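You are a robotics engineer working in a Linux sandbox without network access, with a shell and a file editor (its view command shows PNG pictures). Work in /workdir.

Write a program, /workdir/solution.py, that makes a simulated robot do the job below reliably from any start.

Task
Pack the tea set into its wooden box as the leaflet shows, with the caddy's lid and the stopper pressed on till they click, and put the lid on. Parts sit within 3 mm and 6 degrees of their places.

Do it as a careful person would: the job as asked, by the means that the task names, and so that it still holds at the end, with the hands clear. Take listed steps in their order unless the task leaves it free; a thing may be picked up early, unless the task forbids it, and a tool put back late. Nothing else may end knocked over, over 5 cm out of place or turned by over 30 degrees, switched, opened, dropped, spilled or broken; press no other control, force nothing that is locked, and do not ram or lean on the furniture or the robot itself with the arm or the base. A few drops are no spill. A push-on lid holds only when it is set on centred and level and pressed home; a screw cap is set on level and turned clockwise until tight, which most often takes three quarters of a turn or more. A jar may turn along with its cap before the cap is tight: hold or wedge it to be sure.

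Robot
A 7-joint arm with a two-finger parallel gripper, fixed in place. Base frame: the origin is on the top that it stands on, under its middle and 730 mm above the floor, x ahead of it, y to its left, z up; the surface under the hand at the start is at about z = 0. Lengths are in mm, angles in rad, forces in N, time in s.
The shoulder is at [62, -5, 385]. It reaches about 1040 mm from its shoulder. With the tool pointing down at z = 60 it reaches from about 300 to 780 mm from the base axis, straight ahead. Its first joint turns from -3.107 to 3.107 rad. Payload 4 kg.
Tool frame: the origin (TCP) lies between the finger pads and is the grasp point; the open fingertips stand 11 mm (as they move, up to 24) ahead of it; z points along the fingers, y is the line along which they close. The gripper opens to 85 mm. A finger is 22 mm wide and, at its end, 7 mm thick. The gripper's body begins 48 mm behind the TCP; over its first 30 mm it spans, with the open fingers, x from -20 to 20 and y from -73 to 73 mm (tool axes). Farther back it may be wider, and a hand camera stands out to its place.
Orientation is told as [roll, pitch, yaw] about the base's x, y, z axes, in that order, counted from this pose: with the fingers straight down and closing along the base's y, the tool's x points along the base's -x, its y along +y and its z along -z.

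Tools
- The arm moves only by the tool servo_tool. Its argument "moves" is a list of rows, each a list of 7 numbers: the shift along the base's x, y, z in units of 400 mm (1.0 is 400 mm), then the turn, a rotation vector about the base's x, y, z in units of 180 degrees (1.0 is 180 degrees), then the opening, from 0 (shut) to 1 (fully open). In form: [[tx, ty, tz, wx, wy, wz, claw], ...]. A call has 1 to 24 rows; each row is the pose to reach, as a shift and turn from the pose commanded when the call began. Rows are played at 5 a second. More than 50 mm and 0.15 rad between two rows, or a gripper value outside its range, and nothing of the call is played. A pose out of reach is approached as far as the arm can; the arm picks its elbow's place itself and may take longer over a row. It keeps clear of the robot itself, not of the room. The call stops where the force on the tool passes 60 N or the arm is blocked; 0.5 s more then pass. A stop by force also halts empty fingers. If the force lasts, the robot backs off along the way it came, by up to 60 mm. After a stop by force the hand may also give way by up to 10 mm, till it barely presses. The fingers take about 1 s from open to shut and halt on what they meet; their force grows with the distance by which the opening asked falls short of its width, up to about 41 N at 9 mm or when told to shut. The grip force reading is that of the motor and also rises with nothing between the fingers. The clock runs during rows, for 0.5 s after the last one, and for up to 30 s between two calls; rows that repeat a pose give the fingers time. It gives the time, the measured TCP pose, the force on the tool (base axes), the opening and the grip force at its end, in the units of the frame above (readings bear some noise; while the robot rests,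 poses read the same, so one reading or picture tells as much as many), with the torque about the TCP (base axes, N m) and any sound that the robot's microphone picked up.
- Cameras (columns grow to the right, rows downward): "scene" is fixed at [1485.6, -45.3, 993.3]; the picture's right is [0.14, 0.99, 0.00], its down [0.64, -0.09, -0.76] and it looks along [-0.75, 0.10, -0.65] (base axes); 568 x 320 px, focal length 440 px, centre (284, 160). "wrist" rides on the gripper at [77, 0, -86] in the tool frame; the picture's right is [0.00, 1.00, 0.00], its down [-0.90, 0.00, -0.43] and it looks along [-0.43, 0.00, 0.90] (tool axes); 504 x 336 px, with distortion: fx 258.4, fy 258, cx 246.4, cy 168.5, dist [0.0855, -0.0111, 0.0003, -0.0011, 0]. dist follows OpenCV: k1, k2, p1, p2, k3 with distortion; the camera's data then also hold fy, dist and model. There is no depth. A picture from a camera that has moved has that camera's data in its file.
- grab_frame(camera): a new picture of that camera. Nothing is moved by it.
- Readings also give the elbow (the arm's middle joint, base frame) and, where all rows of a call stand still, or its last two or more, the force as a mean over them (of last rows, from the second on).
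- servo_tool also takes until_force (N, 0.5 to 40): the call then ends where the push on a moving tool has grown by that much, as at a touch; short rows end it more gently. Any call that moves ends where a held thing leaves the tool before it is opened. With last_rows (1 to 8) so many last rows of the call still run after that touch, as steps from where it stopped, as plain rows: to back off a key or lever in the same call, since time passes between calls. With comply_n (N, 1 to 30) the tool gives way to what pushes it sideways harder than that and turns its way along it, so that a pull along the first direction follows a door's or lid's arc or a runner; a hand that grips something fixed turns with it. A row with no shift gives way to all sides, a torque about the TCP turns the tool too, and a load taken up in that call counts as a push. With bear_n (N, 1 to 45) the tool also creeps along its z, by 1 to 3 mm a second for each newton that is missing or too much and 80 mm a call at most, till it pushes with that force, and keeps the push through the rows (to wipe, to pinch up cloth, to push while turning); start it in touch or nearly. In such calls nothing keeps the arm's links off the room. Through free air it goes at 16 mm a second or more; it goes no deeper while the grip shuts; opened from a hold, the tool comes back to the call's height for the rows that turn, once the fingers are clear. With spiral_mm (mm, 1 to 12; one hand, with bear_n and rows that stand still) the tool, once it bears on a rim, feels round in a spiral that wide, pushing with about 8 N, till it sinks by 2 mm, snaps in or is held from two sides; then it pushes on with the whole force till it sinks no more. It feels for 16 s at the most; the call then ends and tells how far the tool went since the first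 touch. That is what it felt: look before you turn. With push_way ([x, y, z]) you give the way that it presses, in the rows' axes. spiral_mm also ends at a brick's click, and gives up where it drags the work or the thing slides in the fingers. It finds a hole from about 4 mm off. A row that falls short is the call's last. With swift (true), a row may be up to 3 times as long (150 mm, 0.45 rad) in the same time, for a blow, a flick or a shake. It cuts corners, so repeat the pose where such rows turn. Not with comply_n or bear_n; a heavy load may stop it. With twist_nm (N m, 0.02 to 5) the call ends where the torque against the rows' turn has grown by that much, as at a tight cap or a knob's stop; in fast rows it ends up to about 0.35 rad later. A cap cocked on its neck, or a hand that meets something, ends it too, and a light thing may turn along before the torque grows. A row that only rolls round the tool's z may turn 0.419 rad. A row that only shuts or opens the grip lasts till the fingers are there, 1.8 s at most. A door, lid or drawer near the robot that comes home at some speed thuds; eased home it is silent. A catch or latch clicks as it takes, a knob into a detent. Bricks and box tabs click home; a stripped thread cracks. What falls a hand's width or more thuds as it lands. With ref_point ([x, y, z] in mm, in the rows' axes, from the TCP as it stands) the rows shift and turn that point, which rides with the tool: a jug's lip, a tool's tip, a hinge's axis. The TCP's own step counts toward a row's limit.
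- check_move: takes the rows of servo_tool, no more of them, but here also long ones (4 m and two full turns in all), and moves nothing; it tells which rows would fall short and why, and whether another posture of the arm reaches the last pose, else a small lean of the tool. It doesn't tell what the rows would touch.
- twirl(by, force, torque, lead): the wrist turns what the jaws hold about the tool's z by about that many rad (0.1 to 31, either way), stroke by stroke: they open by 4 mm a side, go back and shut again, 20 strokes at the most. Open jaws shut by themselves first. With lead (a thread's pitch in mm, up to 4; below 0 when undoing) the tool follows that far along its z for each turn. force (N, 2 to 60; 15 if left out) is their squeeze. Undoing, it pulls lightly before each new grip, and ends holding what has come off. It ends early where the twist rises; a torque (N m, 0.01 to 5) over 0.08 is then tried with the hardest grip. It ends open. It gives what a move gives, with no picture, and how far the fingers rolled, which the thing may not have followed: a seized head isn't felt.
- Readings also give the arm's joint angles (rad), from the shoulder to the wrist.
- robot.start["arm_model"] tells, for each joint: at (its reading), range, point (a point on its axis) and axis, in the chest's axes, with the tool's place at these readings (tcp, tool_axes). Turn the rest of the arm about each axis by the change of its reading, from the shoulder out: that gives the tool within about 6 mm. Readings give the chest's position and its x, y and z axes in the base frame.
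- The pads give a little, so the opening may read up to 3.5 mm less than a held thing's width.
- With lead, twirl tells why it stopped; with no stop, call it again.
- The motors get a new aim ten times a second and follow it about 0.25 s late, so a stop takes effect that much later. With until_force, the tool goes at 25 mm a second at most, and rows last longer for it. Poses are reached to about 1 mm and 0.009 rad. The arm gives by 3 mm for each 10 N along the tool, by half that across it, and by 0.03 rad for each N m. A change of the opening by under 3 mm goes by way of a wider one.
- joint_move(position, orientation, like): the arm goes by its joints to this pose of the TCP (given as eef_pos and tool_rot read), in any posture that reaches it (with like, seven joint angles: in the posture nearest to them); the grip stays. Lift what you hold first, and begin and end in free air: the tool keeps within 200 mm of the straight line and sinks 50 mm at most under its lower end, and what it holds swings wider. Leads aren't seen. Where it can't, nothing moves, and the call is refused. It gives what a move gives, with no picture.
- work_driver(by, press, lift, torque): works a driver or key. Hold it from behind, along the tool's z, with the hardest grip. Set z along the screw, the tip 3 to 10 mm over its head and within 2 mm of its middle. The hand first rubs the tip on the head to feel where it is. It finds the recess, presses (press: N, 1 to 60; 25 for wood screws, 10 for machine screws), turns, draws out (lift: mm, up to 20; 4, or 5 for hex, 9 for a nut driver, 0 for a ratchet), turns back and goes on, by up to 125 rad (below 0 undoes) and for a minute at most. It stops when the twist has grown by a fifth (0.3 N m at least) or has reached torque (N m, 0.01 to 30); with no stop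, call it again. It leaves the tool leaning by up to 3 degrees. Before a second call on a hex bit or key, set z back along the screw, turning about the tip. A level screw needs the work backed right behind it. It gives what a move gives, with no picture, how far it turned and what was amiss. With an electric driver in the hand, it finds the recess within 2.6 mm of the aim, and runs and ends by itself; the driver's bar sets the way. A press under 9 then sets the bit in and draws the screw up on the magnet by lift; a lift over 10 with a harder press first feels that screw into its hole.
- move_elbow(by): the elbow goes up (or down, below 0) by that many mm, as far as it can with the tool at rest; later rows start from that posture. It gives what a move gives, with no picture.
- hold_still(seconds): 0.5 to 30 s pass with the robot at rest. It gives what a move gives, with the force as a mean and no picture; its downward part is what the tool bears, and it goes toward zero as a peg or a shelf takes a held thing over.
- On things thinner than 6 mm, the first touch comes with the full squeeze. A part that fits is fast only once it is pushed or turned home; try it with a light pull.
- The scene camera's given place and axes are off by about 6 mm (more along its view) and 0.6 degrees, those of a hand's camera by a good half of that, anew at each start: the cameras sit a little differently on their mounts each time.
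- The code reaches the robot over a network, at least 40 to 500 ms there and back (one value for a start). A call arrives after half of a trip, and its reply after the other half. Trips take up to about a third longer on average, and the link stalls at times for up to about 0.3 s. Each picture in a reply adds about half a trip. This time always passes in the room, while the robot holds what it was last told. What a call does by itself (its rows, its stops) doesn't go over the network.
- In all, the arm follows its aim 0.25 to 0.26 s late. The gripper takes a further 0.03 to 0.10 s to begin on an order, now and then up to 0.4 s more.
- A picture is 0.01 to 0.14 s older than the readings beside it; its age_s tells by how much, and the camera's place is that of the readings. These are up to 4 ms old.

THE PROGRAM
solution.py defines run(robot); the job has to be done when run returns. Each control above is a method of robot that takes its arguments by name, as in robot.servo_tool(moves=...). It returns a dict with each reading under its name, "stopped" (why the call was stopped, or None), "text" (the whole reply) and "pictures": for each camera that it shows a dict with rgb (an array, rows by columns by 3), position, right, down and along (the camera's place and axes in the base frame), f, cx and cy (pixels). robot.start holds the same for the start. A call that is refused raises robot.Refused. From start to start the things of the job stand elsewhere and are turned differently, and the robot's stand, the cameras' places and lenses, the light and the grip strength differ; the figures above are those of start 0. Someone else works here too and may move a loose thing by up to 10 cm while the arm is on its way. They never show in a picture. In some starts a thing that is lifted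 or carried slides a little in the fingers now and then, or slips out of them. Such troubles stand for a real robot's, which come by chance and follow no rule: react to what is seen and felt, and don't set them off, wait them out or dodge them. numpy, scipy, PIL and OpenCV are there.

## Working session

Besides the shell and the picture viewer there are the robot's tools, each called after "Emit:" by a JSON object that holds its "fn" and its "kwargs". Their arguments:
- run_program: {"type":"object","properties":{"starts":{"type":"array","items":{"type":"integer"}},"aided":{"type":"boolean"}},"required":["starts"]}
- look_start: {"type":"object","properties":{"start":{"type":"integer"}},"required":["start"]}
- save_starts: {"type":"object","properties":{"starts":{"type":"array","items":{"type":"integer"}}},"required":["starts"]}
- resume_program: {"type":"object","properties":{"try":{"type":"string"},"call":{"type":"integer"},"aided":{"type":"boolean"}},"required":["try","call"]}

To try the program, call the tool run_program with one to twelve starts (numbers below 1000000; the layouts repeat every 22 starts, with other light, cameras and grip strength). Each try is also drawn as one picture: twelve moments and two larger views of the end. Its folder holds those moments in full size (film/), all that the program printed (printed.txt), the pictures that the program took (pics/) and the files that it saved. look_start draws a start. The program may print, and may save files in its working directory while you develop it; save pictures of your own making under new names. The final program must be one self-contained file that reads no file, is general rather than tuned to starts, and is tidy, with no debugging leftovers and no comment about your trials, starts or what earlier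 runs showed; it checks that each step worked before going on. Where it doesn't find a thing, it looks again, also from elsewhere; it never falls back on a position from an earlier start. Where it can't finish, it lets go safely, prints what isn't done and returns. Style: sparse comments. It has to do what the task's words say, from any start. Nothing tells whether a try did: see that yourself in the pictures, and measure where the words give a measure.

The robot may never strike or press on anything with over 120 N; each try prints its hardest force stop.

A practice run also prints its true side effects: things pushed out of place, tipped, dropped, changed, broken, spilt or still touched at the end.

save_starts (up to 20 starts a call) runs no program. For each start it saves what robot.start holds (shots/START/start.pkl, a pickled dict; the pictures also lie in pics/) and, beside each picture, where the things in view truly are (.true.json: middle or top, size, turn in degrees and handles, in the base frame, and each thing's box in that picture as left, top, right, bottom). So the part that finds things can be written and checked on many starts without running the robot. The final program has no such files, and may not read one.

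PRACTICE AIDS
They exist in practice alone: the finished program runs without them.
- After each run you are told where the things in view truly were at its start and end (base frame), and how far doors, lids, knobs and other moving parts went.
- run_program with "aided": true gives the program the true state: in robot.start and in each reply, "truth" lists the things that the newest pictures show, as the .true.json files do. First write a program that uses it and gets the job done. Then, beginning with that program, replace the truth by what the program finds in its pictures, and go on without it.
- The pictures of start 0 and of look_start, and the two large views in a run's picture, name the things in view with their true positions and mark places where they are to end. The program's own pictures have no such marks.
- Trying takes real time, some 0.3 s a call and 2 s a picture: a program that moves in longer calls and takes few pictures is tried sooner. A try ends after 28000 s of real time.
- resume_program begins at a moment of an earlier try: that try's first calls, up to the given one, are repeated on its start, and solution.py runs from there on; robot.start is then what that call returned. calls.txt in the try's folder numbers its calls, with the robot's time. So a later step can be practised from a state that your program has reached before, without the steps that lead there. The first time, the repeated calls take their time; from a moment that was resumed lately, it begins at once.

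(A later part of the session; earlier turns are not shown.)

View /workdir/tmp/v.png

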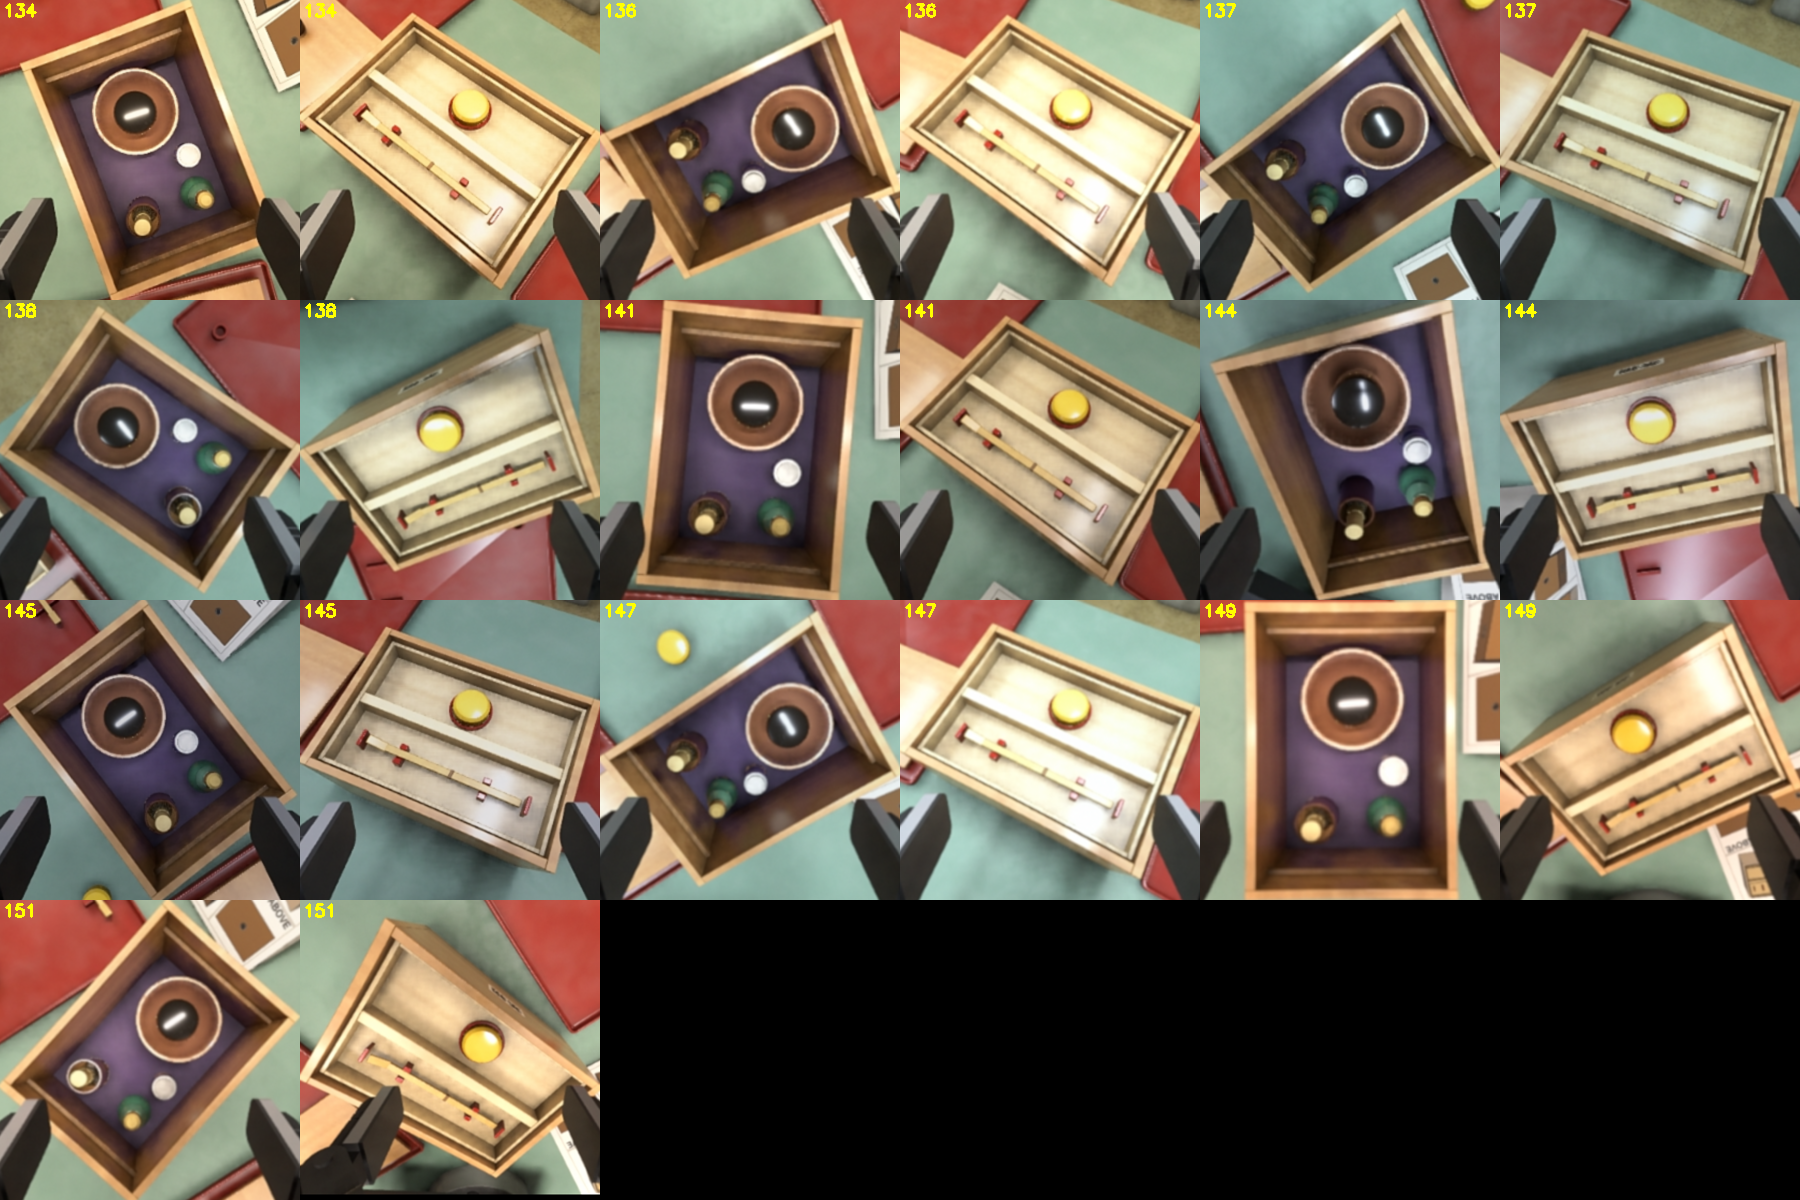

